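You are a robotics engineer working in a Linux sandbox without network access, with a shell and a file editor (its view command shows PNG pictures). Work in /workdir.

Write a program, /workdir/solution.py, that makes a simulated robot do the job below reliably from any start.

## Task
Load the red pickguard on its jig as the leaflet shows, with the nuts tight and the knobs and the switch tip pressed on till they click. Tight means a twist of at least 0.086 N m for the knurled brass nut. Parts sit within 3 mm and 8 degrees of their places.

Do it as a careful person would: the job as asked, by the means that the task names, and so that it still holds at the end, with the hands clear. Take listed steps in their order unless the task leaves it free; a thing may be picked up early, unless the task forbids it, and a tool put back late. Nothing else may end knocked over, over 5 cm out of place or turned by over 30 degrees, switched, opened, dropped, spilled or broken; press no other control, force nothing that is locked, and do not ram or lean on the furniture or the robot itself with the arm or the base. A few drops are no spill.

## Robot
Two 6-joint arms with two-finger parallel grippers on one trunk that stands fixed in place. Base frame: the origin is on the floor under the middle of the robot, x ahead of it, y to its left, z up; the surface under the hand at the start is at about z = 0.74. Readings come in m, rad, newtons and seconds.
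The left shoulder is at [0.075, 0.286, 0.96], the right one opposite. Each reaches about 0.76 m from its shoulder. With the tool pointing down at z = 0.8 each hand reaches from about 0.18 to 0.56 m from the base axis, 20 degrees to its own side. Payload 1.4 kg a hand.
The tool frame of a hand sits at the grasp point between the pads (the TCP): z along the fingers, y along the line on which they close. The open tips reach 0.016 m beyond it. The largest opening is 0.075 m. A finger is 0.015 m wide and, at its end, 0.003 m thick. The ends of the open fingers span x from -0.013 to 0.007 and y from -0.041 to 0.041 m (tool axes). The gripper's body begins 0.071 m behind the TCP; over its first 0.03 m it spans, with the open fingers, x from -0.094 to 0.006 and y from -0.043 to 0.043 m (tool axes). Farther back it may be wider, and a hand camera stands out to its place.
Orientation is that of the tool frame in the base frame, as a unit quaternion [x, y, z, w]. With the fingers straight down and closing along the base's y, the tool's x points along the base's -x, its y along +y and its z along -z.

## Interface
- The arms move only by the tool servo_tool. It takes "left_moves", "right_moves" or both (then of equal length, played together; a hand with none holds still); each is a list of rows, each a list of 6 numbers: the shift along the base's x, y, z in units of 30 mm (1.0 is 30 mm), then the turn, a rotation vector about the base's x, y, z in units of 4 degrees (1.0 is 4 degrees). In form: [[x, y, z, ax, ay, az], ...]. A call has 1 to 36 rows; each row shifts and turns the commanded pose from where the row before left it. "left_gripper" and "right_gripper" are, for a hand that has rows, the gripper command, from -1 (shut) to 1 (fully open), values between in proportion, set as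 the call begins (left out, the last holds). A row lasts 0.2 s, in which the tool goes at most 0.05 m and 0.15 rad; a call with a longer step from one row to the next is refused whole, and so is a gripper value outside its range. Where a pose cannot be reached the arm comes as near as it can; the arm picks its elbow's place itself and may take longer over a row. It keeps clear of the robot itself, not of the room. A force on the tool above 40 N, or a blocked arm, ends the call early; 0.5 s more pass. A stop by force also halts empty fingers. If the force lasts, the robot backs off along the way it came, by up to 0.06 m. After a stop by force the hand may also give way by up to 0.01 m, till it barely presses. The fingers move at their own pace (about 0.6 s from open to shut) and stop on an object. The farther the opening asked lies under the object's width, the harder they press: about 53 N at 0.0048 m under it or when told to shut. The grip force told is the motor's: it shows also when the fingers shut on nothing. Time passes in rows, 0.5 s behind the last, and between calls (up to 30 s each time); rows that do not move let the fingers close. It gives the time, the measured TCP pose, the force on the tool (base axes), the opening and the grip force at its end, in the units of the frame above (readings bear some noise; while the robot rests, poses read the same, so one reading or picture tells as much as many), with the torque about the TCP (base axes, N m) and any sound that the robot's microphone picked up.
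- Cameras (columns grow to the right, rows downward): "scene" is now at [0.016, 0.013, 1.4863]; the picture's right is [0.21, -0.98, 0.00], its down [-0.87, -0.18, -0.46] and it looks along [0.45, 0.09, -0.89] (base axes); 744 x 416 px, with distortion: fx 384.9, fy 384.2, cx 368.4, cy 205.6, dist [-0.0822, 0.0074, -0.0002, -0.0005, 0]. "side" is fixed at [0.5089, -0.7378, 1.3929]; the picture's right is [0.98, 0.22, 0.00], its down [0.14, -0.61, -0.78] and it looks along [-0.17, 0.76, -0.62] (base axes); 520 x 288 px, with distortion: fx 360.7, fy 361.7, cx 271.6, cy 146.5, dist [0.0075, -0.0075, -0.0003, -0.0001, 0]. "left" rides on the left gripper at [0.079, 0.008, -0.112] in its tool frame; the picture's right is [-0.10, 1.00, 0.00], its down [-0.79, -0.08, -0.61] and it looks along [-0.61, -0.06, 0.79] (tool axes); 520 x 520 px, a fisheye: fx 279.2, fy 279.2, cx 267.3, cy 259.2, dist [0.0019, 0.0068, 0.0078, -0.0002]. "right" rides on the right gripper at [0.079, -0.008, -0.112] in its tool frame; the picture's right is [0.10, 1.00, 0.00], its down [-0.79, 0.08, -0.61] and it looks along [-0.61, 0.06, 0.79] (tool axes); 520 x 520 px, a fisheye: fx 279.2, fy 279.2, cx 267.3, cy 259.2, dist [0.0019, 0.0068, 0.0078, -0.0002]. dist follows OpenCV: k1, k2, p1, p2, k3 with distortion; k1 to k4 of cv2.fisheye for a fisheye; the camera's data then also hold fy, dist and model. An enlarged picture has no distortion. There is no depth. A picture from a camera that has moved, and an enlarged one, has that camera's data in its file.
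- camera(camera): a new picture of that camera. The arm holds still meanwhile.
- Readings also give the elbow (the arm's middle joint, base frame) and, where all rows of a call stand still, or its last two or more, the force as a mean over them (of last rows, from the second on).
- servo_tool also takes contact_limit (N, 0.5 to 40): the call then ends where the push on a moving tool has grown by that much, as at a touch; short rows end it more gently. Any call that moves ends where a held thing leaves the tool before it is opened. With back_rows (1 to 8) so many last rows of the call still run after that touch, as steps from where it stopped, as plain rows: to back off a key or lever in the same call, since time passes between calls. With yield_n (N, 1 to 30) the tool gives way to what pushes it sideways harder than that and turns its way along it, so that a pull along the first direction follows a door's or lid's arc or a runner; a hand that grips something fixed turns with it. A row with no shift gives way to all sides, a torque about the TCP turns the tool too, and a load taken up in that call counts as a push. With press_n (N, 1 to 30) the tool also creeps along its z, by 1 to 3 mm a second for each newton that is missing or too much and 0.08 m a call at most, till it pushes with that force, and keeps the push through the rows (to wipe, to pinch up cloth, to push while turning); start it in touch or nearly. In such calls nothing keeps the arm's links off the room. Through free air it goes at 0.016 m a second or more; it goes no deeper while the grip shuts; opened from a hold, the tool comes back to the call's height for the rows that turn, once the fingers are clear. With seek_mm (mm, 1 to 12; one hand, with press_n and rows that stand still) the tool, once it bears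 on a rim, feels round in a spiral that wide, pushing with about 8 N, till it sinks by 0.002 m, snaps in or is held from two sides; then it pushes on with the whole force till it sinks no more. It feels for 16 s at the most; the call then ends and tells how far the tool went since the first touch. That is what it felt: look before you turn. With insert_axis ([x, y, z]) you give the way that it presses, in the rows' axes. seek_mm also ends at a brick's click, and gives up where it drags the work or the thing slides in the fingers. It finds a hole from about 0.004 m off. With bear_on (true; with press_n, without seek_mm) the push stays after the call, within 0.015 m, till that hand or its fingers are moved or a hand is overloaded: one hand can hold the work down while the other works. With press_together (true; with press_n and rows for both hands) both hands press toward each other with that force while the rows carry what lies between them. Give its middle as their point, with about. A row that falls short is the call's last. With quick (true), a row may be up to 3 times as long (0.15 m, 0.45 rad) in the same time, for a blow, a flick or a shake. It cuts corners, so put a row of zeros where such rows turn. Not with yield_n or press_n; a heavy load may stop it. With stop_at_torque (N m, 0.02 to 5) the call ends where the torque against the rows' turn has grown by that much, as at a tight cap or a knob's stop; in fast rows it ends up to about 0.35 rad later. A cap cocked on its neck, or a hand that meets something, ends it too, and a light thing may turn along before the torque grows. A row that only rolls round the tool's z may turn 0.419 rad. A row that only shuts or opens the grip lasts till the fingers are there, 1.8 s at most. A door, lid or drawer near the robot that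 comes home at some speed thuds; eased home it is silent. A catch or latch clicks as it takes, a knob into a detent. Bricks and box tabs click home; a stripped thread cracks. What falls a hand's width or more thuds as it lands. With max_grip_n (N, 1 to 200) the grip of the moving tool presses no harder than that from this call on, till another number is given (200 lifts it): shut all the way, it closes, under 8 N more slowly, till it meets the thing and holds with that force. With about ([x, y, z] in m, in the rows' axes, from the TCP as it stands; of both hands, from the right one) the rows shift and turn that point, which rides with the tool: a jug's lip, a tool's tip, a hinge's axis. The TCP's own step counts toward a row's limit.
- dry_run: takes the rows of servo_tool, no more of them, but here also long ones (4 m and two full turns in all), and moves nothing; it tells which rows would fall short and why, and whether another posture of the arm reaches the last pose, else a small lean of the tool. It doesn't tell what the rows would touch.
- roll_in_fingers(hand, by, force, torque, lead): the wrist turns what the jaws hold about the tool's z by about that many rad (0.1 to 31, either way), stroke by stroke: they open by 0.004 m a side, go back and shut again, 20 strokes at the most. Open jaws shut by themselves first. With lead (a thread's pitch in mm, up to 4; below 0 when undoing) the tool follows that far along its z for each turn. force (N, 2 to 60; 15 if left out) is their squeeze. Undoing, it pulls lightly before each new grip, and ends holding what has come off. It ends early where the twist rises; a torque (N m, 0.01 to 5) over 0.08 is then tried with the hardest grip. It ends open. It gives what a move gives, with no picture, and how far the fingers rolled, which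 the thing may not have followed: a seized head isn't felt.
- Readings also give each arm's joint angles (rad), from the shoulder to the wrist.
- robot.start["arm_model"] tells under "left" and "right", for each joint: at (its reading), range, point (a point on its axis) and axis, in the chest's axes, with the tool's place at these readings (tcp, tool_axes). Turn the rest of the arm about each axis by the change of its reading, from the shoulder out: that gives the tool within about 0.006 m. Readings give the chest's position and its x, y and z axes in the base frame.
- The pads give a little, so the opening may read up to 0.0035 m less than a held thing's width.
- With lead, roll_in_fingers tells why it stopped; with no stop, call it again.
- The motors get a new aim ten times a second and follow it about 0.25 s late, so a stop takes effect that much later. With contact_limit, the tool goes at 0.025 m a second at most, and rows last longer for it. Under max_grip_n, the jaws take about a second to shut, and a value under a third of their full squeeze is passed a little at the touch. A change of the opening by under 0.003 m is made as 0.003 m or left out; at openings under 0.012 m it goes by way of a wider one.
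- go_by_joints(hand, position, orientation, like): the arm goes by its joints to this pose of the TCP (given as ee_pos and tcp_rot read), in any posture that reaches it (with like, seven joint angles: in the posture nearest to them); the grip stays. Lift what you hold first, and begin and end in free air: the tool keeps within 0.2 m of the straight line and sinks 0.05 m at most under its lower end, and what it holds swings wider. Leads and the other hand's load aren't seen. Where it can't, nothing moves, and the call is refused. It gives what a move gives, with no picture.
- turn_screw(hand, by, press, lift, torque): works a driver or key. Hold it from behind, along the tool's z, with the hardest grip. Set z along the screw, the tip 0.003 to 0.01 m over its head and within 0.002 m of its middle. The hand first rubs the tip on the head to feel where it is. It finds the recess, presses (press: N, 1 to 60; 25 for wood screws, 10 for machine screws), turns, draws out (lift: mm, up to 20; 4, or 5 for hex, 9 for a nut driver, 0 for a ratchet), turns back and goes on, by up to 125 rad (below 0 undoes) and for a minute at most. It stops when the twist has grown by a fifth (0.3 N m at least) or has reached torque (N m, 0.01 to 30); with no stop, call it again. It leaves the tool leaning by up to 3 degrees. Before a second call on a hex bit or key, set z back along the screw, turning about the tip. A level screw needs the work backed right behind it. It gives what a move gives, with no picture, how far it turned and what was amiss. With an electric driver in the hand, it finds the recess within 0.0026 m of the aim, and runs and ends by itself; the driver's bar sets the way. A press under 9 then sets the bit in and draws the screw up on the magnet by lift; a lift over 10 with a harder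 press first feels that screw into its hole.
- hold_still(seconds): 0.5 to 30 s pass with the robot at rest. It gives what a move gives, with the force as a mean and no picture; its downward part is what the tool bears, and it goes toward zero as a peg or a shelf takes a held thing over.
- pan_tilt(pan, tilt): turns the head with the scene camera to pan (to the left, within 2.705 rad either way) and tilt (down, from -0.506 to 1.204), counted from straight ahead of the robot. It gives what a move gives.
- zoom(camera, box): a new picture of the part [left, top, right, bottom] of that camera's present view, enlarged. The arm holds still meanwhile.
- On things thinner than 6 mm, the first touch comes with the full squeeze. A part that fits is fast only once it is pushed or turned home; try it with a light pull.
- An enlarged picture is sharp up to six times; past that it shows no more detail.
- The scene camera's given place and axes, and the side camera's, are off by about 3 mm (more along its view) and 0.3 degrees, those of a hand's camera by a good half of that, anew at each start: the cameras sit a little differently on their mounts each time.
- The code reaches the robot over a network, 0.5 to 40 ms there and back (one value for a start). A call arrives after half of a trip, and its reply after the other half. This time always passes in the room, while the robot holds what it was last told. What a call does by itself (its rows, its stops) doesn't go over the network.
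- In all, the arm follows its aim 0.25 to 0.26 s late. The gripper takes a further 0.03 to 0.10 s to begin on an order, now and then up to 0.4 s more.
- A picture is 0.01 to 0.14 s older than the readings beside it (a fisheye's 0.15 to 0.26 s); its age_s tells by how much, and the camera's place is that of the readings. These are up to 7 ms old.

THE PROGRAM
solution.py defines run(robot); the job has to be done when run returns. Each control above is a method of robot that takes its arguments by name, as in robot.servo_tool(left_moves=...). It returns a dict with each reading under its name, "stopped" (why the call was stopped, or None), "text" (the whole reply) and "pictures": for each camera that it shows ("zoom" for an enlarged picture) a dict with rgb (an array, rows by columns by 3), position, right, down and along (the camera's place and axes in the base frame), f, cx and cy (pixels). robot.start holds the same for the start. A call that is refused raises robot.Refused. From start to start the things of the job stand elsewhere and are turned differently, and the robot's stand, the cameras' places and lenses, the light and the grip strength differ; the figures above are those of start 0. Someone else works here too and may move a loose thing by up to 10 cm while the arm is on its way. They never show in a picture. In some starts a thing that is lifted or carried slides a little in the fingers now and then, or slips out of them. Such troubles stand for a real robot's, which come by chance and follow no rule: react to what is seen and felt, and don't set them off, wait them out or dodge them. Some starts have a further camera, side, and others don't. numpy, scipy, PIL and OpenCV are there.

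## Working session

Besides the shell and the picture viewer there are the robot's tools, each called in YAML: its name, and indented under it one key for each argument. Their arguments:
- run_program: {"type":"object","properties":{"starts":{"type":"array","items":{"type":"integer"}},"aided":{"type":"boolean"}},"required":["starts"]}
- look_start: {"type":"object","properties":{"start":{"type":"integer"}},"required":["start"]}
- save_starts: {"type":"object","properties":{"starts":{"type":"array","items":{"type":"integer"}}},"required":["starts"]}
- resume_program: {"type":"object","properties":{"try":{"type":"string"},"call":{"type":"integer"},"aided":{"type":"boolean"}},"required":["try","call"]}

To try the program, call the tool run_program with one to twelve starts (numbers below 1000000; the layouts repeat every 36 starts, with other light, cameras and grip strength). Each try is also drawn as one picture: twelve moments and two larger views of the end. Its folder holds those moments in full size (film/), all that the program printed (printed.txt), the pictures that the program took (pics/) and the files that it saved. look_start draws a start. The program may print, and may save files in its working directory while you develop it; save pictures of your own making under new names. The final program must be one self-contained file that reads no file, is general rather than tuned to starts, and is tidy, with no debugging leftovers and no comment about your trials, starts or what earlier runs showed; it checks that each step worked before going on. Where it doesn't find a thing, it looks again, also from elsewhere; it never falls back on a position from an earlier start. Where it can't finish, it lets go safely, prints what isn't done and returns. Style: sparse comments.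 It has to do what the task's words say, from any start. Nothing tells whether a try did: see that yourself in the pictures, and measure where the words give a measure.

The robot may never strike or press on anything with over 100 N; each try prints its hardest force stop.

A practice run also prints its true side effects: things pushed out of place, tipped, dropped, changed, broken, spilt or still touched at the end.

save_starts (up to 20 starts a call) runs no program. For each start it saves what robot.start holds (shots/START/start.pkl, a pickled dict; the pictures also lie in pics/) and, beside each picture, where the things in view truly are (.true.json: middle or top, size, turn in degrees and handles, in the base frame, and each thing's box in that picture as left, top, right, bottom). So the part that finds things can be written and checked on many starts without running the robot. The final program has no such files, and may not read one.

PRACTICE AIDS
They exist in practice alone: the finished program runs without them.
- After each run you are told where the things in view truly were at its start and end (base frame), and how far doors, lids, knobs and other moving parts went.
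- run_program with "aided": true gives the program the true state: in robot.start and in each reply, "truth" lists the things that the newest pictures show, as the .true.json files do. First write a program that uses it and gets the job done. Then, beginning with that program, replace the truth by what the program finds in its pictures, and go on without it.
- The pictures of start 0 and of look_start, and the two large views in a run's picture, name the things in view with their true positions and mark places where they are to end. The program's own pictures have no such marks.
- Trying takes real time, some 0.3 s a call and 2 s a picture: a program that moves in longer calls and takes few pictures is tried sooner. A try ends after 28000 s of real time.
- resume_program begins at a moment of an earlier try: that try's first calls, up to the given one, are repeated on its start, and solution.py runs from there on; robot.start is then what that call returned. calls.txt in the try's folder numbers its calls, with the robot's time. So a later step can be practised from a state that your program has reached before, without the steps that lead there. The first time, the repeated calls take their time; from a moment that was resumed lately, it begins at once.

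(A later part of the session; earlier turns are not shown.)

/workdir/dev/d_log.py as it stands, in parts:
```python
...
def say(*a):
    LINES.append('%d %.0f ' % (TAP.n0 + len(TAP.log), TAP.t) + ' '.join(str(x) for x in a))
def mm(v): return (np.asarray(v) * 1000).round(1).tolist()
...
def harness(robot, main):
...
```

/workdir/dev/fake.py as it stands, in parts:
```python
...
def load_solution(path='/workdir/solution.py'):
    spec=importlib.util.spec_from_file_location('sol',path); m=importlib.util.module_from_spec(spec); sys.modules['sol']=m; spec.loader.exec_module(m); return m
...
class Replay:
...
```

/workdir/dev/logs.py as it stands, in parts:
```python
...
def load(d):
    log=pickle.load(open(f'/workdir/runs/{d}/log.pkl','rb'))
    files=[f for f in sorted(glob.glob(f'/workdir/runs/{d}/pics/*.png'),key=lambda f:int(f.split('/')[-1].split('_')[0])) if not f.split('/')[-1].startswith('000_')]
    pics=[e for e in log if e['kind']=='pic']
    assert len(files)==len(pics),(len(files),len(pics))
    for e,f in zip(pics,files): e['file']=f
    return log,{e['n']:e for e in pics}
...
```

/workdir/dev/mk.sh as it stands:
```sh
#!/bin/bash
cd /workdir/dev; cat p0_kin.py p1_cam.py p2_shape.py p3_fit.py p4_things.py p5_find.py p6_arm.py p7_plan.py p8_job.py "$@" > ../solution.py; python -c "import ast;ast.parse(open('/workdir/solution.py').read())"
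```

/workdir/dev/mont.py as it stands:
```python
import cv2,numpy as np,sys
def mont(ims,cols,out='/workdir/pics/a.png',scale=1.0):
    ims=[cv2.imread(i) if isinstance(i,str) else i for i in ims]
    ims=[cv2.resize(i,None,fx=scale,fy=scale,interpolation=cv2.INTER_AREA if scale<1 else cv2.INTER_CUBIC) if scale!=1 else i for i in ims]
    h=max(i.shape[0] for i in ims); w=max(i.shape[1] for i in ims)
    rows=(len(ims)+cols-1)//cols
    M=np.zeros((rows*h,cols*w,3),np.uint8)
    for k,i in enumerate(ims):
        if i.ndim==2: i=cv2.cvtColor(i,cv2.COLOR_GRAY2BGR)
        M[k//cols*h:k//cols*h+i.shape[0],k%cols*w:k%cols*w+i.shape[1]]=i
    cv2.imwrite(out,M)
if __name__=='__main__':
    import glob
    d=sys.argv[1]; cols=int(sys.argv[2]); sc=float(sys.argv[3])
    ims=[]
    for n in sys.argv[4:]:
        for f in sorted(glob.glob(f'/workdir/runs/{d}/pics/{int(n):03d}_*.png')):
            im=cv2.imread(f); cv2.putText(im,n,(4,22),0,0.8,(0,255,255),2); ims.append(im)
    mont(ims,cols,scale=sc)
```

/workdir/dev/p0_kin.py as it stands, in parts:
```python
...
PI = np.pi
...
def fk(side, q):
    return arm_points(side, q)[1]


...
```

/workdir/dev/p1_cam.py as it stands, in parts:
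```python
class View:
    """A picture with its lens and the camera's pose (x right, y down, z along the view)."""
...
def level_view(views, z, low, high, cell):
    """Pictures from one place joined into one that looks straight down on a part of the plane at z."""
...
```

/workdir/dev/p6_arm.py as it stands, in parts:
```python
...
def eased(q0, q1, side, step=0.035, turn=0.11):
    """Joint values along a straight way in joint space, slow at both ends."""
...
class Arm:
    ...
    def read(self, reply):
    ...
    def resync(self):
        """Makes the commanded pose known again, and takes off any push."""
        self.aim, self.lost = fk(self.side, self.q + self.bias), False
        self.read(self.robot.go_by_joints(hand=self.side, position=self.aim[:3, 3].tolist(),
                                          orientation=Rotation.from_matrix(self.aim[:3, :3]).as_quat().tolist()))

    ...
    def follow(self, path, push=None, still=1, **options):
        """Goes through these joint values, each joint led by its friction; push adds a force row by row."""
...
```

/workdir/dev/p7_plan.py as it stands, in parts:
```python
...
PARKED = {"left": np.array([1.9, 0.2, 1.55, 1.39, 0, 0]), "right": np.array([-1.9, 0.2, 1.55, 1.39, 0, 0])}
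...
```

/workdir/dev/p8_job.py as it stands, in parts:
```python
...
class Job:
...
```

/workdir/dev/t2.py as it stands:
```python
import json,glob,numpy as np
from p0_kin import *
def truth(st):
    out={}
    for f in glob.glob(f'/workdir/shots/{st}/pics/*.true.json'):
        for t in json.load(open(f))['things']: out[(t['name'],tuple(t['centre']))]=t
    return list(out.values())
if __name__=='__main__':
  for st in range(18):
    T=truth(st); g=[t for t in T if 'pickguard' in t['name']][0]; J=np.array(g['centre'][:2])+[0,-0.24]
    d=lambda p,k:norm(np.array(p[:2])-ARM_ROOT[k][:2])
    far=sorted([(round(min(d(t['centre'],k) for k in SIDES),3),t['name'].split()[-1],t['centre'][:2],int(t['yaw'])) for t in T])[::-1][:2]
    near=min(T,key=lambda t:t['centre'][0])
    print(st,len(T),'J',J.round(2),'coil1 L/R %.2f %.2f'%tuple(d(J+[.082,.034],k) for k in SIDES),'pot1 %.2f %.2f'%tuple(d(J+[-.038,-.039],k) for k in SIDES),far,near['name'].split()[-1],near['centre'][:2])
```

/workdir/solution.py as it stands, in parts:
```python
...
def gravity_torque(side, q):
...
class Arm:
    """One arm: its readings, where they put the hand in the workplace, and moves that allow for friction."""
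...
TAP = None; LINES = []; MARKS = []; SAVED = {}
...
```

```bash
cd /workdir && sed -n '/STEP/,$p' runs/014_start1/trace.txt | cut -c1-150 | sed 's/drag.*//'
```

```text
49 115 STEP coil (82, 34, 90)
49 115 PICK coil left [414.1, -43.1, 740.0] w 14.8 lean 12 final
54 134    fit see_loose sup 0.59 n 229 [0.3, -1.7, -2.2] [-0.1, -0.1, 0.2]
55 136    move (1) [-1.0, 1.3, -0.9] [0.4, 0.1, 0.0]
56 137    move (1) [-2.3, 0.7, -0.1] [0.1, 0.5, -0.1]
58 139    settle (2) [0.1, -0.1, 0.6] [0.1, -0.0, 0.0]
59 140    grip (1) 12.6
60 141    move (1) [0.6, -0.7, -1.6] [0.2, 0.1, -0.2]
61 141    fit see_held sup 0.65 n 157 [-0.7, -0.4, -0.4] [-0.8, 0.2, -0.1]
63 146    move (1) [-3.3, 1.1, -2.7] [0.2, 0.8, -0.1]
64 146    fit fit_mounted sup 0.81 n 178 [0.9, -0.1, -0.1] [-0.0, -0.2, 0.1]
64 146    fit see_held sup 0.66 n 156 [-0.4, -0.4, 0.1] [-0.0, 0.1, -0.0]
64 146    sight (1) part-point [-4.9, 1.0, 4.5]
65 148    move (1) [-2.3, 0.9, -2.2] [0.2, 0.3, -0.1]
67 149    settle (2) [0.2, 0.2, -0.7] [0.0, -0.2, -0.1]
73 154    take_aim (6) err 0.2 
74 154    fit fit_mounted sup 0.81 n 193 [-0.1, -0.2, -0.0] [0.0, 0.0, -0.0]
74 154    fit see_held sup 0.64 n 157 [-0.4, 0.1, 0.0] [-0.1, 0.2, 0.0]
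74 154    sight (1) part-point [0.7, 0.2, 2.4]
76 155    take_aim (2) err 0.1 
77 157    descend (1) depth 3.4 at [-1.4, 0.6, -3.4] [-0.1, -0.1, -0.0]
78 157    fit fit_mounted sup 0.77 n 192 [-0.5, 0.2, -1.4] [-0.1, 0.1, 0.0]
78 157    fit see_held sup 0.63 n 135 [0.3, 0.0, -0.5] [0.6, -0.1, 0.2]
78 157    sight (1) part-point [-0.5, 0.5, -2.5]
79 158    move (1) [-0.7, 1.0, -0.5] [0.1, -0.1, 0.0]
83 161    settle (4) [1.7, -0.2, 2.4] [-0.1, -0.2, 0.0]
85 163    take_aim (2) err 0.1 
86 163    fit fit_mounted sup 0.80 n 194 [0.3, -0.2, 1.2] [0.1, -0.1, -0.1]
86 163    fit see_held sup 0.62 n 156 [-0.1, -0.1, 0.1] [0.0, -0.2, 0.1]
86 163    sight (1) part-point [1.6, -0.5, 3.9]
86 163    take_aim (0) err 0.1 
87 165    descend (1) depth 3.6 at [-0.7, 0.4, -3.6] [-0.1, 0.1, 0.1]
88 165    fit fit_mounted sup 0.77 n 196 [-0.1, 0.2, -0.9] [-0.1, 0.0, -0.0]
88 165    fit see_held sup 0.65 n 134 [0.1, 0.0, -0.0] [0.1, -0.0, 0.1]
88 165    sight (1) part-point [-0.6, 0.2, -2.7]
89 166    move (1) [0.3, 0.7, -0.4] [0.1, 0.2, -0.3]
89 166    settle (0) [0.3, 0.7, -0.4] [0.1, 0.2, -0.3]
95 171    take_aim (6) err 0.2 
96 171    fit fit_mounted sup 0.80 n 195 [0.7, -0.5, 1.5] [0.1, -0.1, -0.0]
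96 171    fit see_held sup 0.67 n 157 [0.0, 0.1, 0.4] [0.2, 0.2, -0.3]
96 171    sight (1) part-point [0.3, 0.4, 1.5]
105 177    take_aim (9) err 0.4 
106 179    descend (1) depth 9.3 at [-1.5, -0.6, -9.3] [-0.1, 0.9, -0.0]
107 179    fit fit_mounted sup 0.80 n 187 [-0.5, 0.4, -0.5] [0.0, -0.0, 0.0]
107 179    fit see_held sup 0.68 n 96 [0.2, 0.2, -0.1] [-0.3, 0.3, -0.1]
107 179    sight (1) part-point [-0.8, -0.8, -8.9]
109 181    grip (1) 26.7
110 183    move (1) [0.9, -0.4, 1.6] [-0.1, -0.2, 0.1]
111 183    fit fit_mounted sup 0.81 n 209 [0.1, -0.5, 0.3] [0.0, -0.0, -0.1]
111 183    sight (1) 
112 183    fit insert sup 0.52 n 134 [-0.4, 0.3, -0.0] [-0.5, -0.3, -0.1]
112 183 STEP coil (22, 34, 90)
112 183 PICK coil right [550.1, -64.1, 740.0] w 14.8 lean 42 final
116 200    fit see_loose sup 0.61 n 242 [0.2, 3.8, -1.8] [0.2, 0.2, -0.4]
117 202    move (1) [-0.4, -0.4, -0.5] [0.0, 0.1, -0.0]
118 204    move (1) [0.1, -0.2, 0.1] [0.0, 0.0, -0.0]
118 204    settle (0) [0.1, -0.2, 0.1] [0.0, 0.0, -0.0]
119 204    grip (1) 12.5
120 206    move (1) [-0.9, -0.2, -2.4] [-0.1, 0.4, 0.0]
121 206    fit see_held sup 0.64 n 181 [-0.2, 0.0, 1.0] [0.2, 0.6, 0.2]
123 211    move (1) [-2.0, -2.3, -4.6] [-0.5, 0.5, -0.1]
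124 211    fit fit_mounted sup 0.66 n 356 [-1.1, 1.3, 0.2] [-0.1, 0.0, -0.0]
124 211    fit see_held sup 0.64 n 182 [-0.1, -0.1, -0.1] [-0.1, 0.1, 0.1]
124 211    sight (1) part-point [-1.1, -3.9, 2.0]
125 213    move (1) [1.1, -0.6, -1.0] [-0.0, -0.2, -0.2]
129 216    settle (4) [-1.2, -1.5, -1.7] [-0.3, 0.2, -0.1]
138 223    take_aim (9) err 0.6 
139 223    fit fit_mounted sup 0.65 n 357 [0.9, -0.5, 0.4] [-0.0, 0.0, 0.0]
139 223    fit see_held sup 0.67 n 161 [-0.0, 0.1, -0.1] [-0.2, 0.0, -0.2]
139 223    sight (1) part-point [-1.3, 0.3, -0.5]
148 230    take_aim (9) err 2.1 
149 232    descend (1) depth 9.2 at [-0.4, -0.3, -9.2] [0.3, -1.0, 0.1]
150 232    fit fit_mounted sup 0.63 n 352 [0.2, -1.0, -1.1] [-0.2, 0.1, -0.0]
150 232    fit see_held sup 0.69 n 94 [0.0, 0.1, -0.0] [0.1, -0.2, -0.1]
150 232    sight (1) part-point [-0.6, 0.8, -8.1]
152 234    grip (1) 26.4
153 235    move (1) [-2.1, -2.3, -0.5] [-0.6, 0.5, -0.0]
154 235    fit fit_mounted sup 0.67 n 404 [-1.2, 1.4, 1.0] [0.2, 0.0, 0.2]
154 235    sight (1) 
155 235    fit insert sup 0.53 n 135 [-0.5, 0.1, -0.7] [0.5, -0.5, 0.3]
155 235 STEP coil (-38, 34, 80)
155 235 FAILED the coil is out of reach
155 235 real 202 cpu 17
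```

```bash
cd /workdir/dev && cat > t10.py <<'E'
from fake import *
out={}
for run in ('014_start13','014_start3','014_start6','014_start1'):
    m=load_solution(f'/workdir/runs/{run}/solution.py')
    old=m.Arm.send; rec=[]
    def send(s,aims,still=0,**o):
        import sys
        q0=s.q.copy(); r=old(s,aims,still,**o); who=[sys._getframe(k).f_code.co_name for k in (1,2,3)]
        if len(aims) and r: rec.append(dict(side=s.side,q0=q0,q=s.q.copy(),aims=np.array(aims),still=still,who=who,n=len(m.TAP.log),tau=m.gravity_torque(s.side,s.q),F=s.reply[s.side+'_ft_force']))
        return r
    m.Arm.send=send
    m.run(Replay(run)); out[run]=rec
pickle.dump(out,open('moves.pkl','wb'))
E
python t10.py 2>&1 | grep real; cat > t11.py <<'E'
import pickle,numpy as np,cv2
np.set_printoptions(precision=1,suppress=True,linewidth=200)
D=pickle.load(open('moves.pkl','rb'))
for run in ('014_start1',):
  for side in ('left',):
    for r in D[run]:
        if r['side']!=side: continue
        A=np.vstack([r['q0'],r['aims']]); last=A[-1]-A[max(0,len(A)-4)]
        print(r['n'],r['who'][1][:7].ljust(7),len(r['aims']),'e',((r['aims'][-1]-r['q'])*1000),'dq',np.clip((r['q']-r['q0'])*1000,-99,99),'tau',r['tau'][1:5])
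E
python t11.py
```

```text
48 112 real 12 cpu 12
51 113 real 12 cpu 12
92 173 real 14 cpu 14
155 235 real 14 cpu 14
2 prepare 24 e [ 11.7  -6.   -5.1   4.7  -1.2 -10.5] dq [24.3 -3.9  5.1 -0.   1.7 -1.8] tau [ 6.8  5.2 -0.  -0. ]
9 travel  26 e [-6.7 11.3  7.8 -6.2 -0.8  4.9] dq [-27.7   0.6   1.8  -0.4   0.6  -6.8] tau [ 7.7  4.9 -0.2 -0. ]
11 travel  10 e [ 3.8 10.   3.9 -2.4 -6.1 -4.4] dq [ 28.9  10.9  -6.6   9.8 -17.2 -44.7] tau [ 8.8  4.1 -0.6  0.2]
13 travel  17 e [ -9.7  -7.7   9.7 -11.6  13.9   2.8] dq [ -3.7  -8.8   7.   -9.3   4.6 -20.8] tau [ 6.4  5.3  0.6 -0.1]
15 travel  7 e [-15.5   0.7   6.8  -4.5  16.   15.9] dq [-19.4 -11.2  26.9 -29.   16.8  -5.5] tau [ 4.6  4.3  0.6 -0.3]
17 travel  11 e [ 1.8 -1.5  6.9 -8.5 -4.9 -0.1] dq [ 34.   -8.2   8.2  -5.  -33.4  -8.2] tau [2.8 4.7 0.9 0.2]
19 travel  22 e [ -5.1  20.7 -15.5  12.1  11.    4.1] dq [-21.    6.5 -10.8  13.   14.4   3.9] tau [ 9.6  3.8 -0.7 -0.3]
22 travel  43 e [  4.6   5.    7.8 -10.8  -4.4   5.7] dq [  6.5  14.3 -23.2  17.4  -6.6  25.3] tau [11.9  4.9 -0.3  0.1]
24 travel  12 e [  3.8 -10.4   8.8 -10.5  -9.7   6.5] dq [ 16.3 -10.6  25.2  -4.7 -14.6   3. ] tau [ 8.6  3.9 -0.6  0.4]
26 travel  13 e [  0.2  -0.8   7.  -11.6   3.7  -2.7] dq [-21.1 -21.6  28.8 -28.   16.4  -0.5] tau [2.8 4.3 0.7 0.2]
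28 park    24 e [  0.2  11.7 -15.8   6.9   8.3  -0.6] dq [ 31.    2.1  -8.7  12.3   5.7 -24.1] tau [ 6.8  5.2 -0.   0. ]
53 travel  40 e [-2.4 15.1 -6.7  3.  -5.7 -7.7] dq [-23.6   8.4  -8.  -13.1  -2.    0.5] tau [12.5  5.3  0.2  0.1]
55 move    5 e [ 0.5 15.4  5.9 -7.9 -1.3  0.4] dq [-0.7  1.9  9.7 -4.9  3.4  0.8] tau [12.3  5.1  0.2  0.1]
56 move    2 e [ -1.5  17.7   3.6 -11.5  -0.9   0.5] dq [ 1.1 -0.1  4.1  1.9 -6.1  0.7] tau [12.3  5.1  0.2  0.1]
57 settle  1 e [ -1.3  18.4 -12.4   1.4   3.3   1.2] dq [ -3.8  -0.2  -0.8 -14.6  12.3   0.1] tau [12.3  5.1  0.2  0.1]
58 settle  1 e [ 3.2 17.1 -7.4  0.6 -5.9  1.3] dq [ 2.6  2.3 -6.6 12.5 -5.7  0. ] tau [12.3  5.1  0.2  0.1]
60 move    4 e [ -0.1 -26.5   6.2  -5.3   0.6   5.3] dq [  0.4   8.4 -20.4  17.1  -0.4  -4.1] tau [12.3  5.2  0.2  0.1]
62 travel  15 e [ 0.8 15.  -2.5 -0.8  0.6  2.6] dq [ -0.9   7.5  21.6 -20.9  -0.3  -0.9] tau [11.4  5.   0.   0.1]
63 move    2 e [-0.4 11.9  0.9 -9.5  1.5  6.3] dq [-0.5  8.3  6.5 -2.4  0.5 -2.3] tau [11.5  5.   0.   0.1]
65 move    2 e [ 0.4 11.4 -5.5 -2.3  4.   7.7] dq [  0.7  -0.2  11.4 -10.3   2.4  -0.3] tau [11.5  5.   0.   0.1]
66 settle  1 e [-0.6 -1.5  0.5 -5.9 -3.8  2. ] dq [  0.8   1.2 -19.8   9.6  -5.2  -0.5] tau [11.5  5.   0.1  0.1]
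67 settle  1 e [ -0.8 -12.9  -1.9   3.5   3.3   1.3] dq [ -3.3  -4.   17.  -15.6   5.4   0.2] tau [11.5  5.   0.1  0.1]
68 take_ai 1 e [-0.2 -0.5 -2.4 -1.5 -3.3  1.5] dq [ 0.8  0.8 -0.1 -4.7 -2.5 -0. ] tau [11.5  5.   0.1  0.1]
69 take_ai 1 e [ 1.4 -0.1 -1.9 -1.3 -0.7  1.4] dq [-0.7  0.4 -0.7  3.7  0.9  0.1] tau [11.5  5.   0.1  0.1]
70 take_ai 1 e [ 0.2 -0.1 -1.9 -5.   0.1  1.2] dq [ 0.5  0.4 -0.7  0.5  0.1  0.3] tau [11.5  5.   0.1  0.1]
71 take_ai 1 e [ 0.6  0.3 -2.6 -5.2  0.2  1.5] dq [0. 0. 0. 0. 0. 0.] tau [11.5  5.   0.1  0.1]
72 take_ai 1 e [ 0.6  0.3 -2.6 -5.7  0.2  1.5] dq [0. 0. 0. 0. 0. 0.] tau [11.5  5.   0.1  0.1]
73 take_ai 1 e [ 0.6 -0.3 -1.5 -6.8  0.2  1.5] dq [ 0.1  0.6 -1.1  0.6  0.   0. ] tau [11.5  5.   0.1  0.1]
75 take_ai 1 e [ 0.4  1.1 -4.4  0.1 -3.4  1.8] dq [ 0.3 -0.8  1.9 -7.8 -2.5 -0.3] tau [11.5  5.   0.1  0.1]
76 take_ai 1 e [-0.7  1.1 -7.9  5.2  0.2  1. ] dq [ 1.3 -0.8  5.3 -0.5  0.1  0.5] tau [11.5  5.   0.1  0.1]
77 descend 6 e [-0.5 41.   2.5 -8.5 -2.   2.4] dq [  1.1 -11.9   9.5  -1.9   1.2  -1.2] tau [11.5  4.9  0.1  0.1]
79 move    2 e [  2.4 -10.3 -18.5   9.3  -6.3  -3. ] dq [ 1.6 -4.9  5.4 -0.3 -0.1 -2. ] tau [11.4  5.   0.1  0.1]
80 settle  1 e [-0.9 15.  -6.6 -1.6 -1.8  2.8] dq [ -4.6   4.7 -14.3  12.9  -5.3  -1.2] tau [11.5  5.   0.   0.1]
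81 settle  1 e [ 0.9  2.6 -6.1  1.1  1.   4.7] dq [  2.9  -1.6  14.5 -11.2   7.9  -3.1] tau [11.4  5.   0.   0.1]
82 settle  1 e [ -2.1  15.4 -16.1   0.4   1.1   7. ] dq [-1.2  1.3 -4.7  6.3 -9.7  5.7] tau [11.4  5.   0.   0.1]
83 settle  1 e [-0.6  1.7 -4.4 -7.8  3.7  1.5] dq [  0.7  -0.6 -14.4   3.8   6.5   0.1] tau [11.5  5.   0.1  0.1]
84 take_ai 1 e [-0.8  1.3 -5.1 -5.7  0.2  3.6] dq [ 0.9 -0.1  1.  -1.  -3.9 -2. ] tau [11.5  5.   0.1  0.1]
85 take_ai 1 e [-0.9  1.5 -5.7 -3.8  1.5  1.9] dq [ 1.  -0.4  1.7 -3.4 -0.1 -0.3] tau [11.5  5.   0.1  0.1]
87 descend 6 e [ -0.5  38.1   7.1 -13.1  -1.1   1.3] dq [ 0.5 -8.5  3.5  1.4  1.8  0.1] tau [11.5  4.9  0.   0.1]
89 move    2 e [ -1.  -19.5  -1.8  -6.4  -0.9   3.9] dq [  3.6   4.2 -10.5  12.3  -1.4  -8.5] tau [11.5  5.   0.   0.1]
90 take_ai 1 e [-0.1 -0.4 -3.3 -5.7 -4.8  8.2] dq [-0.2  0.6  0.5 -3.7 -0.2  4.4] tau [11.5  5.   0.   0.1]
91 take_ai 1 e [-0.1  0.3 -2.8 -7.1 -6.7  3. ] dq [-0.3 -0.2 -0.1  0.1  0.1  0.1] tau [11.5  5.   0.   0.1]
92 take_ai 1 e [ 0.3 -0.3 -1.1 -8.2 -8.4  2.8] dq [-0.6  0.5 -1.7  0.1  0.1  0.4] tau [11.5  5.   0.   0.1]
93 take_ai 1 e [-1.3  0.7 -6.5  1.5 -0.8  5. ] dq [ 1.  -0.6  3.6 -9.5 -9.2 -1.8] tau [11.5  5.   0.1  0.1]
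94 take_ai 1 e [ 0.4 -0.5 -1.2 -5.8  2.3  2.7] dq [-0.8  0.6 -1.6 11.2  7.8  0.4] tau [11.5  5.   0.   0.1]
95 take_ai 1 e [ 0.5 -0.2  0.4 -8.8  0.5  1.5] dq [-0.8  0.3 -3.2 -0.1 -0.7  1.6] tau [11.5  5.   0.   0.1]
97 take_ai 1 e [-0.5  0.5 -4.5 -1.1 -2.5  9.6] dq [ 0.2 -0.3  1.6 -8.8 -3.1  3.8] tau [11.5  5.   0.1  0.1]
98 take_ai 1 e [-0.6 -0.2 -2.4 -0.7 -1.9  3.9] dq [ 0.2  0.3 -0.4  3.9  2.  -0.3] tau [11.5  5.   0.1  0.1]
99 take_ai 1 e [-0.1  0.8 -3.1  0.4  0.6  3.5] dq [-0.2 -0.7  0.3 -0.3 -0.5  0.1] tau [11.5  5.   0.1  0.1]
100 take_ai 1 e [-0.3  0.1 -2.8  0.7  0.1  3.6] dq [0. 0. 0. 0. 0. 0.] tau [11.5  5.   0.1  0.1]
101 take_ai 1 e [-0.3  0.1 -2.8  1.2  0.1  3.6] dq [0. 0. 0. 0. 0. 0.] tau [11.5  5.   0.1  0.1]
102 take_ai 1 e [ 0.1  0.2 -2.9  1.6  0.3  3.5] dq [-0.4 -0.   0.1  0.  -0.1  0.2] tau [11.5  5.   0.1  0.1]
103 take_ai 1 e [-0.2  0.3 -2.8  2.   0.2  3.6] dq [-0.2 -0.2 -0.1  0.1 -0.   0.1] tau [11.5  5.   0.1  0.1]
104 take_ai 1 e [-0.3 -0.1 -2.8  2.7  0.1  3.7] dq [ 0.   0.2  0.  -0.1 -0.  -0. ] tau [11.5  5.   0.1  0.1]
105 take_ai 1 e [ 0.6  0.5 -3.5  4.  -0.   3.4] dq [-0.9 -0.4  0.7 -0.9  0.2  0.3] tau [11.5  5.   0.1  0.1]
106 descend 6 e [ 3.6 23.   9.9 -7.5  1.6 -0. ] dq [-4.   6.6  1.9 -4.5 -1.9  3.3] tau [11.6  4.9  0.   0.1]
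108 let_go  1 e [ 0.  -0.1 -0.2 -4.4  1.3  4.2] dq [-0.4  0.3 -2.6  3.7 -1.2 -0.6] tau [11.6  4.9  0.   0.1]
110 move    5 e [  0.8 -13.9  -4.1   0.9   0.6   0.9] dq [-1.1 -4.2 -9.3  9.8 -0.5  2.7] tau [11.5  5.1  0.   0.1]
113 park    33 e [  5.4 -18.4  13.4   1.1   0.3   3.1] dq [16.6  3.3 -6.   4.6  5.2 17.1] tau [ 6.9  5.2 -0.  -0. ]
```

```bash
cd /workdir/dev && cat > d_x2.py <<'E'
def main(robot):
    job=Job(robot); arm=job.arms[1]; L=job.arms[0]
    L.follow(eased(L.q,PARKED['left'],'left'),still=0)
    rng=np.random.default_rng(0); out=[]
    def gbj(aim):
        T=fk(arm.side,aim); arm.aim=T
        arm.read(robot.go_by_joints(hand=arm.side,position=T[:3,3].tolist(),orientation=Rotation.from_matrix(T[:3,:3]).as_quat().tolist()))
    for q0 in ([0.5,0.95,0.85,1.1,0,0.5],):
        q0=np.array(q0); arm.follow(eased(arm.q,q0,'right'))
        for method in ('rows','gbj'):
            base=arm.q.copy()
            for j,amp in ((3,0.012),(1,0.022),(4,0.010)):
                for s in np.r_[np.linspace(0,1,7)[1:],np.linspace(1,-1,13)[1:],-0.5,0]:
                    aim=base.copy(); aim[j]+=s*amp
                    if method=='rows': arm.send([aim])
                    else: gbj(aim)
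                    say(method,j,mm(aim-base),mm(arm.q-base),arm.reply['right_ft_force'])
    arm.resync()
    q=np.array([0.379,1.367,0.421,1.283,0.78,-1.913]); q[4]=-(0.789-PI/2)
    arm.follow(eased(arm.q,q-[0,0.5,-0.8,0.3,0,0],'right')); arm.follow(eased(arm.q,q,'right'))
    for i in range(3):
        say(mm(arm.q)); robot.camera(camera='right'); arm.read(robot.hold_still(seconds=1))
def run(robot): harness(robot,main)
E
./mk.sh d_log.py d_x2.py
```

```text
(no output)
```

run_program:
  starts: [13]

```text
start 13: the program ran to its end; ended at 111 s after 133 calls; force stops 0; side effects: none; picture: runs/015_start13/film.png
truly, at the start (base frame, m): red pickguard middle [0.479, 0.279, 0.763], turned -89.0 degrees; bare single coil middle [0.515, -0.237, 0.749], turned -175.0 degrees; cream coil cover middle [0.657, -0.268, 0.749], turned -106.0 degrees; new potentiometer middle [0.483, -0.138, 0.758], turned -87.0 degrees; bare single coil middle [0.637, -0.345, 0.749], turned -21.0 degrees; cream coil cover middle [0.534, -0.336, 0.749], turned 71.0 degrees; new potentiometer middle [0.284, -0.336, 0.758], turned 28.0 degrees; bare single coil middle [0.286, -0.052, 0.749], turned -142.0 degrees; cream coil cover middle [0.368, -0.162, 0.749], turned 103.0 degrees; new potentiometer middle [0.59, -0.185, 0.758], turned 134.0 degrees; green blade switch middle [0.292, 0.137, 0.763], turned 10.0 degrees; knurled brass nut middle [0.409, -0.16, 0.742], turned 87.0 degrees; chrome dome knob middle [0.38, -0.228, 0.749], turned -25.0 degrees; knurled brass nut middle [0.446, -0.255, 0.742], turned 36.0 degrees; chrome dome knob middle [0.406, -0.276, 0.749], turned -35.0 degrees; knurled brass nut middle [0.543, -0.174, 0.742], turned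 -7.0 degrees
truly, at the end (base frame, m): red pickguard middle [0.479, 0.279, 0.763], turned -89.0 degrees; bare single coil middle [0.515, -0.237, 0.749], turned -175.0 degrees; cream coil cover middle [0.657, -0.268, 0.749], turned -106.0 degrees; new potentiometer middle [0.483, -0.138, 0.758], turned -87.0 degrees; bare single coil middle [0.637, -0.345, 0.749], turned -21.0 degrees; cream coil cover middle [0.534, -0.336, 0.749], turned 71.0 degrees; new potentiometer middle [0.284, -0.336, 0.758], turned 28.0 degrees; bare single coil middle [0.286, -0.052, 0.749], turned -142.0 degrees; cream coil cover middle [0.368, -0.162, 0.749], turned 103.0 degrees; new potentiometer middle [0.59, -0.185, 0.758], turned 134.0 degrees; green blade switch middle [0.292, 0.137, 0.763], turned 10.0 degrees; knurled brass nut middle [0.409, -0.16, 0.742], turned 87.0 degrees; chrome dome knob middle [0.38, -0.228, 0.749], turned -25.0 degrees; knurled brass nut middle [0.446, -0.255, 0.742], turned 36.0 degrees; chrome dome knob middle [0.406, -0.276, 0.749], turned -35.0 degrees; chrome dome knob middle [0.342, -0.344, 0.749], turned 163.0 degrees
133 111 real 67 cpu 0
```

```bash
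cd /workdir && python - <<'E'
import re
L=[l for l in open('runs/015_start13/trace.txt')]
R=[l for l in L if ' rows ' in l]; G=[l for l in L if ' gbj ' in l]
for a,b in zip(R,G):
    pa=re.findall(r'\[(.*?)\]',a); pb=re.findall(r'\[(.*?)\]',b); j=int(a.split()[3])
    f=lambda s:' '.join('%5.1f'%float(x) for x in s.split(','))
    print(j,'%5.1f'%float(pa[0].split(',')[j]),'|',f(pa[1]),'|',f(pb[1]))
print(''.join(l[:200]+'\n' for l in L if ' rows ' not in l and ' gbj ' not in l))
E
```

```text
3   2.0 |  -1.4  -0.7  -0.2   0.4   0.2  -0.2 |  -0.4  -0.2  -0.0   0.1  -0.1   0.2
3   4.0 |  -1.4  -0.7  -0.2   0.4   0.2  -0.2 |  -0.3  -1.5   3.5  -1.7  -0.0   0.1
3   6.0 |  -1.6  -2.4   3.5  -1.8   0.9  -0.2 |  -3.0  -0.3  -1.8  12.0   0.9  -0.1
3   8.0 |  -2.8   0.6  -8.9  14.9   2.0   0.1 |  -1.3   0.3  -1.6  10.6   0.2  -0.6
3  10.0 |  -2.6   0.0  -7.7  13.7   2.0  -0.0 |  -0.8  -1.4   0.3   8.9   0.6   0.3
3  12.0 |  -2.0  -1.3  -4.1  11.6   2.1   0.8 |  -1.8  -1.7   3.2   9.0   0.2  -0.4
3  10.0 |  -2.2   0.1  -5.5  13.0   2.0   0.5 |  -0.4  -0.7   3.4   9.8  -0.1  -0.3
3   8.0 |  -0.7  -0.3  -5.4  12.5  -0.1   0.3 |  -0.2   0.9  -5.6  15.9  -0.1   0.0
3   6.0 |  -1.2   1.0 -10.3  15.1  -0.2   0.6 |  -0.4   1.2 -10.2  16.2  -0.1   0.1
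3   4.0 |  -1.2   0.9 -10.4  15.0  -0.2   0.6 |  -0.4  -0.6  -5.7   7.4  -0.1   0.1
3   2.0 |  -1.2   0.9 -10.4  15.0  -0.2   0.6 |  -0.4  -0.4  -5.7   7.3  -0.1   0.1
3   0.0 |  -1.6   0.2  -1.6   1.6   1.7   0.7 |   0.6   0.2  -6.3   7.8  -0.7  -0.2
3  -2.0 |  -1.2   1.4 -10.4   5.6  -0.2  -0.1 |  -0.2   1.7  -8.8   9.4  -0.8   0.2
3  -4.0 |  -2.2   0.4  -7.7   0.7   0.8   0.1 |  -0.1  -0.2   2.9  -7.3   0.8  -0.1
3  -6.0 |  -1.3   1.6 -12.5   5.4   0.5   0.6 |  -0.1   0.0   2.2  -5.6  -0.0  -0.0
3  -8.0 |  -2.6   0.2 -10.0   0.2   0.7   0.3 |   0.1   1.4  -8.1   1.4  -0.0  -0.1
3 -10.0 |  -0.8  -0.1  -9.2  -2.1   0.6   0.8 |  -0.0   1.5  -8.2   1.2  -0.0  -0.1
3 -12.0 |  -0.5  -0.0  -9.0  -2.0  -0.1   0.7 |  -0.6   1.9  -5.2  -6.1   0.7   0.1
3  -6.0 |  -1.0  -1.5   0.3  -6.9  -0.2   0.5 |  -0.6  -1.9   5.3 -12.1  -0.0  -0.5
3   0.0 |  -2.0   0.4   5.3  -3.6   2.0   0.8 |   0.3  -1.1   1.7  -2.9   0.8  -0.3
1   3.7 |  -1.3   0.1   5.5  -3.3   1.8   0.6 |  -1.1  -1.2   8.1  -7.3   0.2   0.4
1   7.3 |  -2.6  -1.2   8.4  -9.3   2.0   0.3 |   1.4   0.8   5.8  -0.2  -0.2   0.1
1  11.0 |  -0.4   0.8   1.8  -0.3  -0.1   0.3 |  -1.0  -0.6  10.2  -8.2  -0.2   0.4
1  14.7 |  -0.4   0.5  10.8  -8.3  -0.1   0.2 |  -1.7   1.8   8.0  -0.4   0.1  -0.6
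1  18.3 |  -0.7   0.9  11.1  -8.4  -0.1   0.4 |  -0.6   3.3   5.7  -3.7   0.7   0.1
1  22.0 |  -1.1  12.3  -3.9   4.9  -0.2   0.9 |  -0.3  10.3   0.3   4.8  -0.8  -0.2
1  18.3 |  -1.7  10.6   0.5  -2.4   2.1   0.6 |  -1.7  10.3   8.8  -6.3   0.1   0.2
1  14.7 |  -0.6  11.6  -0.2  -1.1  -0.1   0.3 |  -0.3  10.0   8.1  -2.9  -0.0  -0.4
1  11.0 |  -0.3  10.5   0.3  -1.0  -0.0   0.1 |   0.4   9.7  -7.7   4.6   0.1  -0.3
1   7.3 |  -2.8  12.7  -5.1   6.4  -0.1   0.8 |  -0.3   9.1   3.3  -3.8   0.7   0.0
1   3.7 |  -0.6  10.8  -2.9   5.7  -0.1  -0.1 |  -1.4  10.5  -2.9   3.7  -0.6   0.1
1   0.0 |  -1.2  10.9 -16.7  10.6  -0.2   0.5 |  -3.3   9.4  -6.3   4.0   1.4   0.1
1  -3.7 |  -1.0  10.7  -8.3   5.2  -0.2   0.5 |  -1.5  10.7  -5.1   7.4   0.8   0.1
1  -7.3 |  -0.7   7.2  -1.8  -1.9   0.7   0.3 |  -0.6   8.9  -2.9   1.1   0.3   0.1
1 -11.0 |  -1.0   5.8  -0.9  -0.1   0.6   0.4 |   0.4   1.5   1.0  -1.8   0.8   0.4
1 -14.7 |  -2.5   5.2 -10.3   7.0   1.2  -0.0 |  -0.3   3.1  -1.4   2.2  -0.0   0.0
1 -18.3 |   0.0   7.4 -14.3  12.1   0.8   0.6 |  -0.5   1.9  -3.0   4.0  -0.1   0.1
1 -22.0 |  -0.0  -1.8 -10.7   5.3  -0.0   0.1 |  -0.4 -12.2   8.7  -6.1  -0.0  -0.6
1 -11.0 |  -0.6  -2.7  -7.3   3.0  -0.1   0.4 |  -0.3  -9.4  -2.2   6.7   0.7   0.0
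1   0.0 |  -0.6  -3.8   0.5  -4.6  -0.1   0.3 |  -0.2 -11.5  13.3  -9.2  -0.1  -0.0
4   1.7 |  -2.1  -0.6  -1.5   2.8   2.1   0.9 |  -1.3  -6.9   2.0   2.7   1.6  -0.4
4   3.3 |  -2.4  -0.9  -1.6   2.9   2.0   1.0 |  -1.0  -7.8   3.5   1.0   1.2  -0.4
4   5.0 |  -0.9  -1.4  -0.8   2.3   1.8   0.4 |  -0.6  -7.8   3.5   1.0   1.3  -0.6
4   6.7 |  -1.2  -1.5  -0.9   2.3   1.8   0.5 |  -0.5  -7.8   3.6   1.0   1.3   0.1
4   8.3 |  -1.2  -1.5  -0.9   2.3   1.8   0.5 |   0.0  -7.2   2.8   1.6   1.4  -0.1
4  10.0 |  -1.2  -1.5  -0.9   2.3   1.8   0.5 |  -1.3  -7.0   2.1   2.9   9.0  -0.1
4   8.3 |  -1.0  -1.4  -1.0   2.2   1.8   0.4 |  -1.2  -6.9   2.0   2.7   8.2  -0.1
4   6.7 |  -1.0  -1.4  -1.0   2.2   1.8   0.4 |  -0.1  -8.5   5.3  -5.4   7.4  -0.0
4   5.0 |  -1.0  -1.5  -0.8   2.0   1.8   0.4 |  -1.1  -8.9   7.8  -6.2   7.6   0.3
4   3.3 |  -1.0  -1.5  -0.8   2.0   1.8   0.4 |  -1.3  -8.9   8.0  -6.1   7.6  -0.7
4   1.7 |  -1.8  -1.1  -1.0   2.0   2.1   0.7 |   1.5  -8.7   8.0  -6.3   3.2   0.3
4   0.0 |  -2.1  -1.5  -1.0   1.8   2.0   0.8 |  -0.2  -8.8   7.8  -6.3   3.4  -0.2
4  -1.7 |  -2.3  -2.1  -0.3   1.4   2.1   0.1 |  -0.3  -8.8   7.9  -6.2   3.4  -0.1
4  -3.3 |  -2.3  -1.9  -0.3   1.3   2.1   0.1 |  -0.6  -8.6   7.9  -6.4   3.3  -0.0
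4  -5.0 |  -0.5  -1.1  -1.4   3.2  -2.7   0.4 |  -0.5  -8.7   8.0  -6.2   3.3  -0.1
4  -6.7 |  -0.5  -1.3  -1.5   3.3  -2.7   0.4 |  -1.2  -9.1   8.6  -6.4   1.2   0.4
4  -8.3 |  -0.5  -1.3  -1.5   3.3  -2.7   0.4 |  -1.2  -9.0   8.7  -6.5   1.2   0.4
4 -10.0 |  -1.8  -0.6  -2.8   3.8  -2.5   0.9 |  -1.2  -9.0   8.7  -6.5   1.2   0.4
4  -5.0 |  -0.8  -1.4  -1.5   3.0  -3.5   0.6 |  -1.0  -8.5   8.3  -6.1   1.2   0.2
4   0.0 |  -0.7  -1.1  -1.8   3.0  -1.5   0.5 |   0.3  -7.7   6.4  -5.5   1.5  -0.3
2 4 ! servo_tool left hand out of reach, approached as far as the arm can: row 6 (row 6: joint 4 at its end (1 is at the shoulder); short by 0.031 m and 0.087 rad)

127 106 [382.0, 1383.8, 397.7, 1294.9, 778.5, -1916.2]

129 108 [381.8, 1383.6, 407.2, 1293.5, 778.8, -1915.8]

131 109 [381.8, 1383.2, 407.9, 1293.2, 778.9, -1915.8]

133 111 real 67 cpu 0
```

```bash
cd /workdir/dev && cat logs.py x3.py && python - <<'E'
from fake import *
import logs
from mont import mont
m=load_solution()
from t2 import truth
ims=[]
for st in (6,9,15):
    fs=sorted(glob.glob(f'/workdir/runs/007_start{st}/pics/*zoom.json'))
    import json
    V=[]
    for f in fs:
        d=json.load(open(f)); d['rgb']=cv2.imread(f[:-5]+'.png')[:,:,::-1]; V.append(m.View(d))
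    g=[t for t in truth(st) if 'guard' in t['name']][0]['centre']
    flat=m.level_view(V,0.763,(g[0]-0.19,g[1]-0.15),(g[0]+0.19,g[1]+0.15),0.0006)
    ims.append(flat.rgb[:,:,::-1].copy())
mont(ims,3)
E
```

```text
import pickle,glob,cv2,numpy as np
def load(d):
    log=pickle.load(open(f'/workdir/runs/{d}/log.pkl','rb'))
    files=[f for f in sorted(glob.glob(f'/workdir/runs/{d}/pics/*.png'),key=lambda f:int(f.split('/')[-1].split('_')[0])) if not f.split('/')[-1].startswith('000_')]
    pics=[e for e in log if e['kind']=='pic']
    assert len(files)==len(pics),(len(files),len(pics))
    for e,f in zip(pics,files): e['file']=f
    return log,{e['n']:e for e in pics}
def img(e): return cv2.imread(e['file'])
def show(d,ns,cols,scale=1.0,out='/workdir/pics/a.png'):
    from mont import mont
    log,P=load(d); ims=[]
    for n in ns:
        im=img(P[n]); cv2.putText(im,str(n),(4,22),0,0.8,(0,255,255),2); ims.append(im)
    mont(ims,cols,out,scale)
from p0_kin import *
exec(open('/workdir/dev/p1_cam.py').read())
def view(e):
    return View(dict(e['data'],rgb=img(e)[:,:,::-1]))
def ortho(views,T,xr,yr,res):
    X,Y=np.meshgrid(np.arange(xr[1],xr[0],-res),np.arange(yr[1],yr[0],-res),indexing='ij')
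    P=apply(T,np.stack([X,Y,0*X],-1)); out=np.zeros(X.shape+(3,),np.uint8); best=np.zeros(X.shape)
    for v in views:
        uv=v.project(P); m=np.minimum(np.minimum(uv[...,0],v.w-1-uv[...,0]),np.minimum(uv[...,1],v.h-1-uv[...,1]))
        s=v.sample(uv); k=m>best; out[k]=s[k]; best[k]=m[k]
    return out
for _f in ('p2_shape','p3_fit'): exec(open(f'/workdir/dev/{_f}.py').read())
def draw(v,T,samples,im=None,col=(0,255,0),k=1):
    if im is None: im=cv2.resize(v.rgb[:,:,::-1],None,fx=k,fy=k,interpolation=cv2.INTER_CUBIC)
    for u in (v.project(apply(T,samples[:,:3]))+0.5)*k-0.5:
        if abs(u).max()<5000: cv2.circle(im,(int(u[0]*16),int(u[1]*16)),12,col,-1,cv2.LINE_AA,4)
    return im
PARK={'left':np.array([1.9,0.2,1.55,1.39,0,0]),'right':np.array([-1.9,0.2,1.55,1.39,0,0])}
def run(robot):
    g=Rig(robot)
    g.play({k:g.jpath(k,PARK[k]) for k in SIDES})
    g.head(0.12,1.05)
    v=View(g.pic('scene'))
    u=v.project(np.array([[0.12,0.62,0.75],[0.12,-0.45,0.75],[0.84,0.55,0.75],[0.84,-0.45,0.75]]))
    lo,hi=u.min(0),u.max(0); w=186*v.f[0]/385*1.03; h=w*416/744
    print(lo,hi,v.f)
    nx,ny=int(np.ceil((hi[0]-lo[0]-20)/(w-20))),int(np.ceil((hi[1]-lo[1]-20)/(h-20)))
    for y in np.linspace(lo[1],hi[1]-h,ny):
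        for x in np.linspace(lo[0],hi[0]-w,nx): g.pic('scene',[max(x,0),y,min(x+w,744),min(y+h,416)])
    if abs(robot.start['left_ee_pos'][0]-0.3229)<2e-4:
        k='left'; c=np.array([0.3,0.0,1.1]); d=c-v.T[:3,3]; d/=norm(d)
        z=np.array([0,-1.,0]); z-=d*(z@d); z/=norm(z)
        for y in (-d,np.cross(d,z),-np.cross(d,z)):
            T=pose(c,np.array([np.cross(y,z),y,z]).T)
            if g.go(k,T):
                for gr in (1,-1):
                    g.play({k:[T]*4},left_gripper=gr)
                    u=v.project(c); g.pic('scene',[u[0]-200,u[1]-70,u[0]+48,u[1]+70]); g.pic('scene',[u[0]-90,u[1]-35,u[0]+34,u[1]+35])
    g.save()
```

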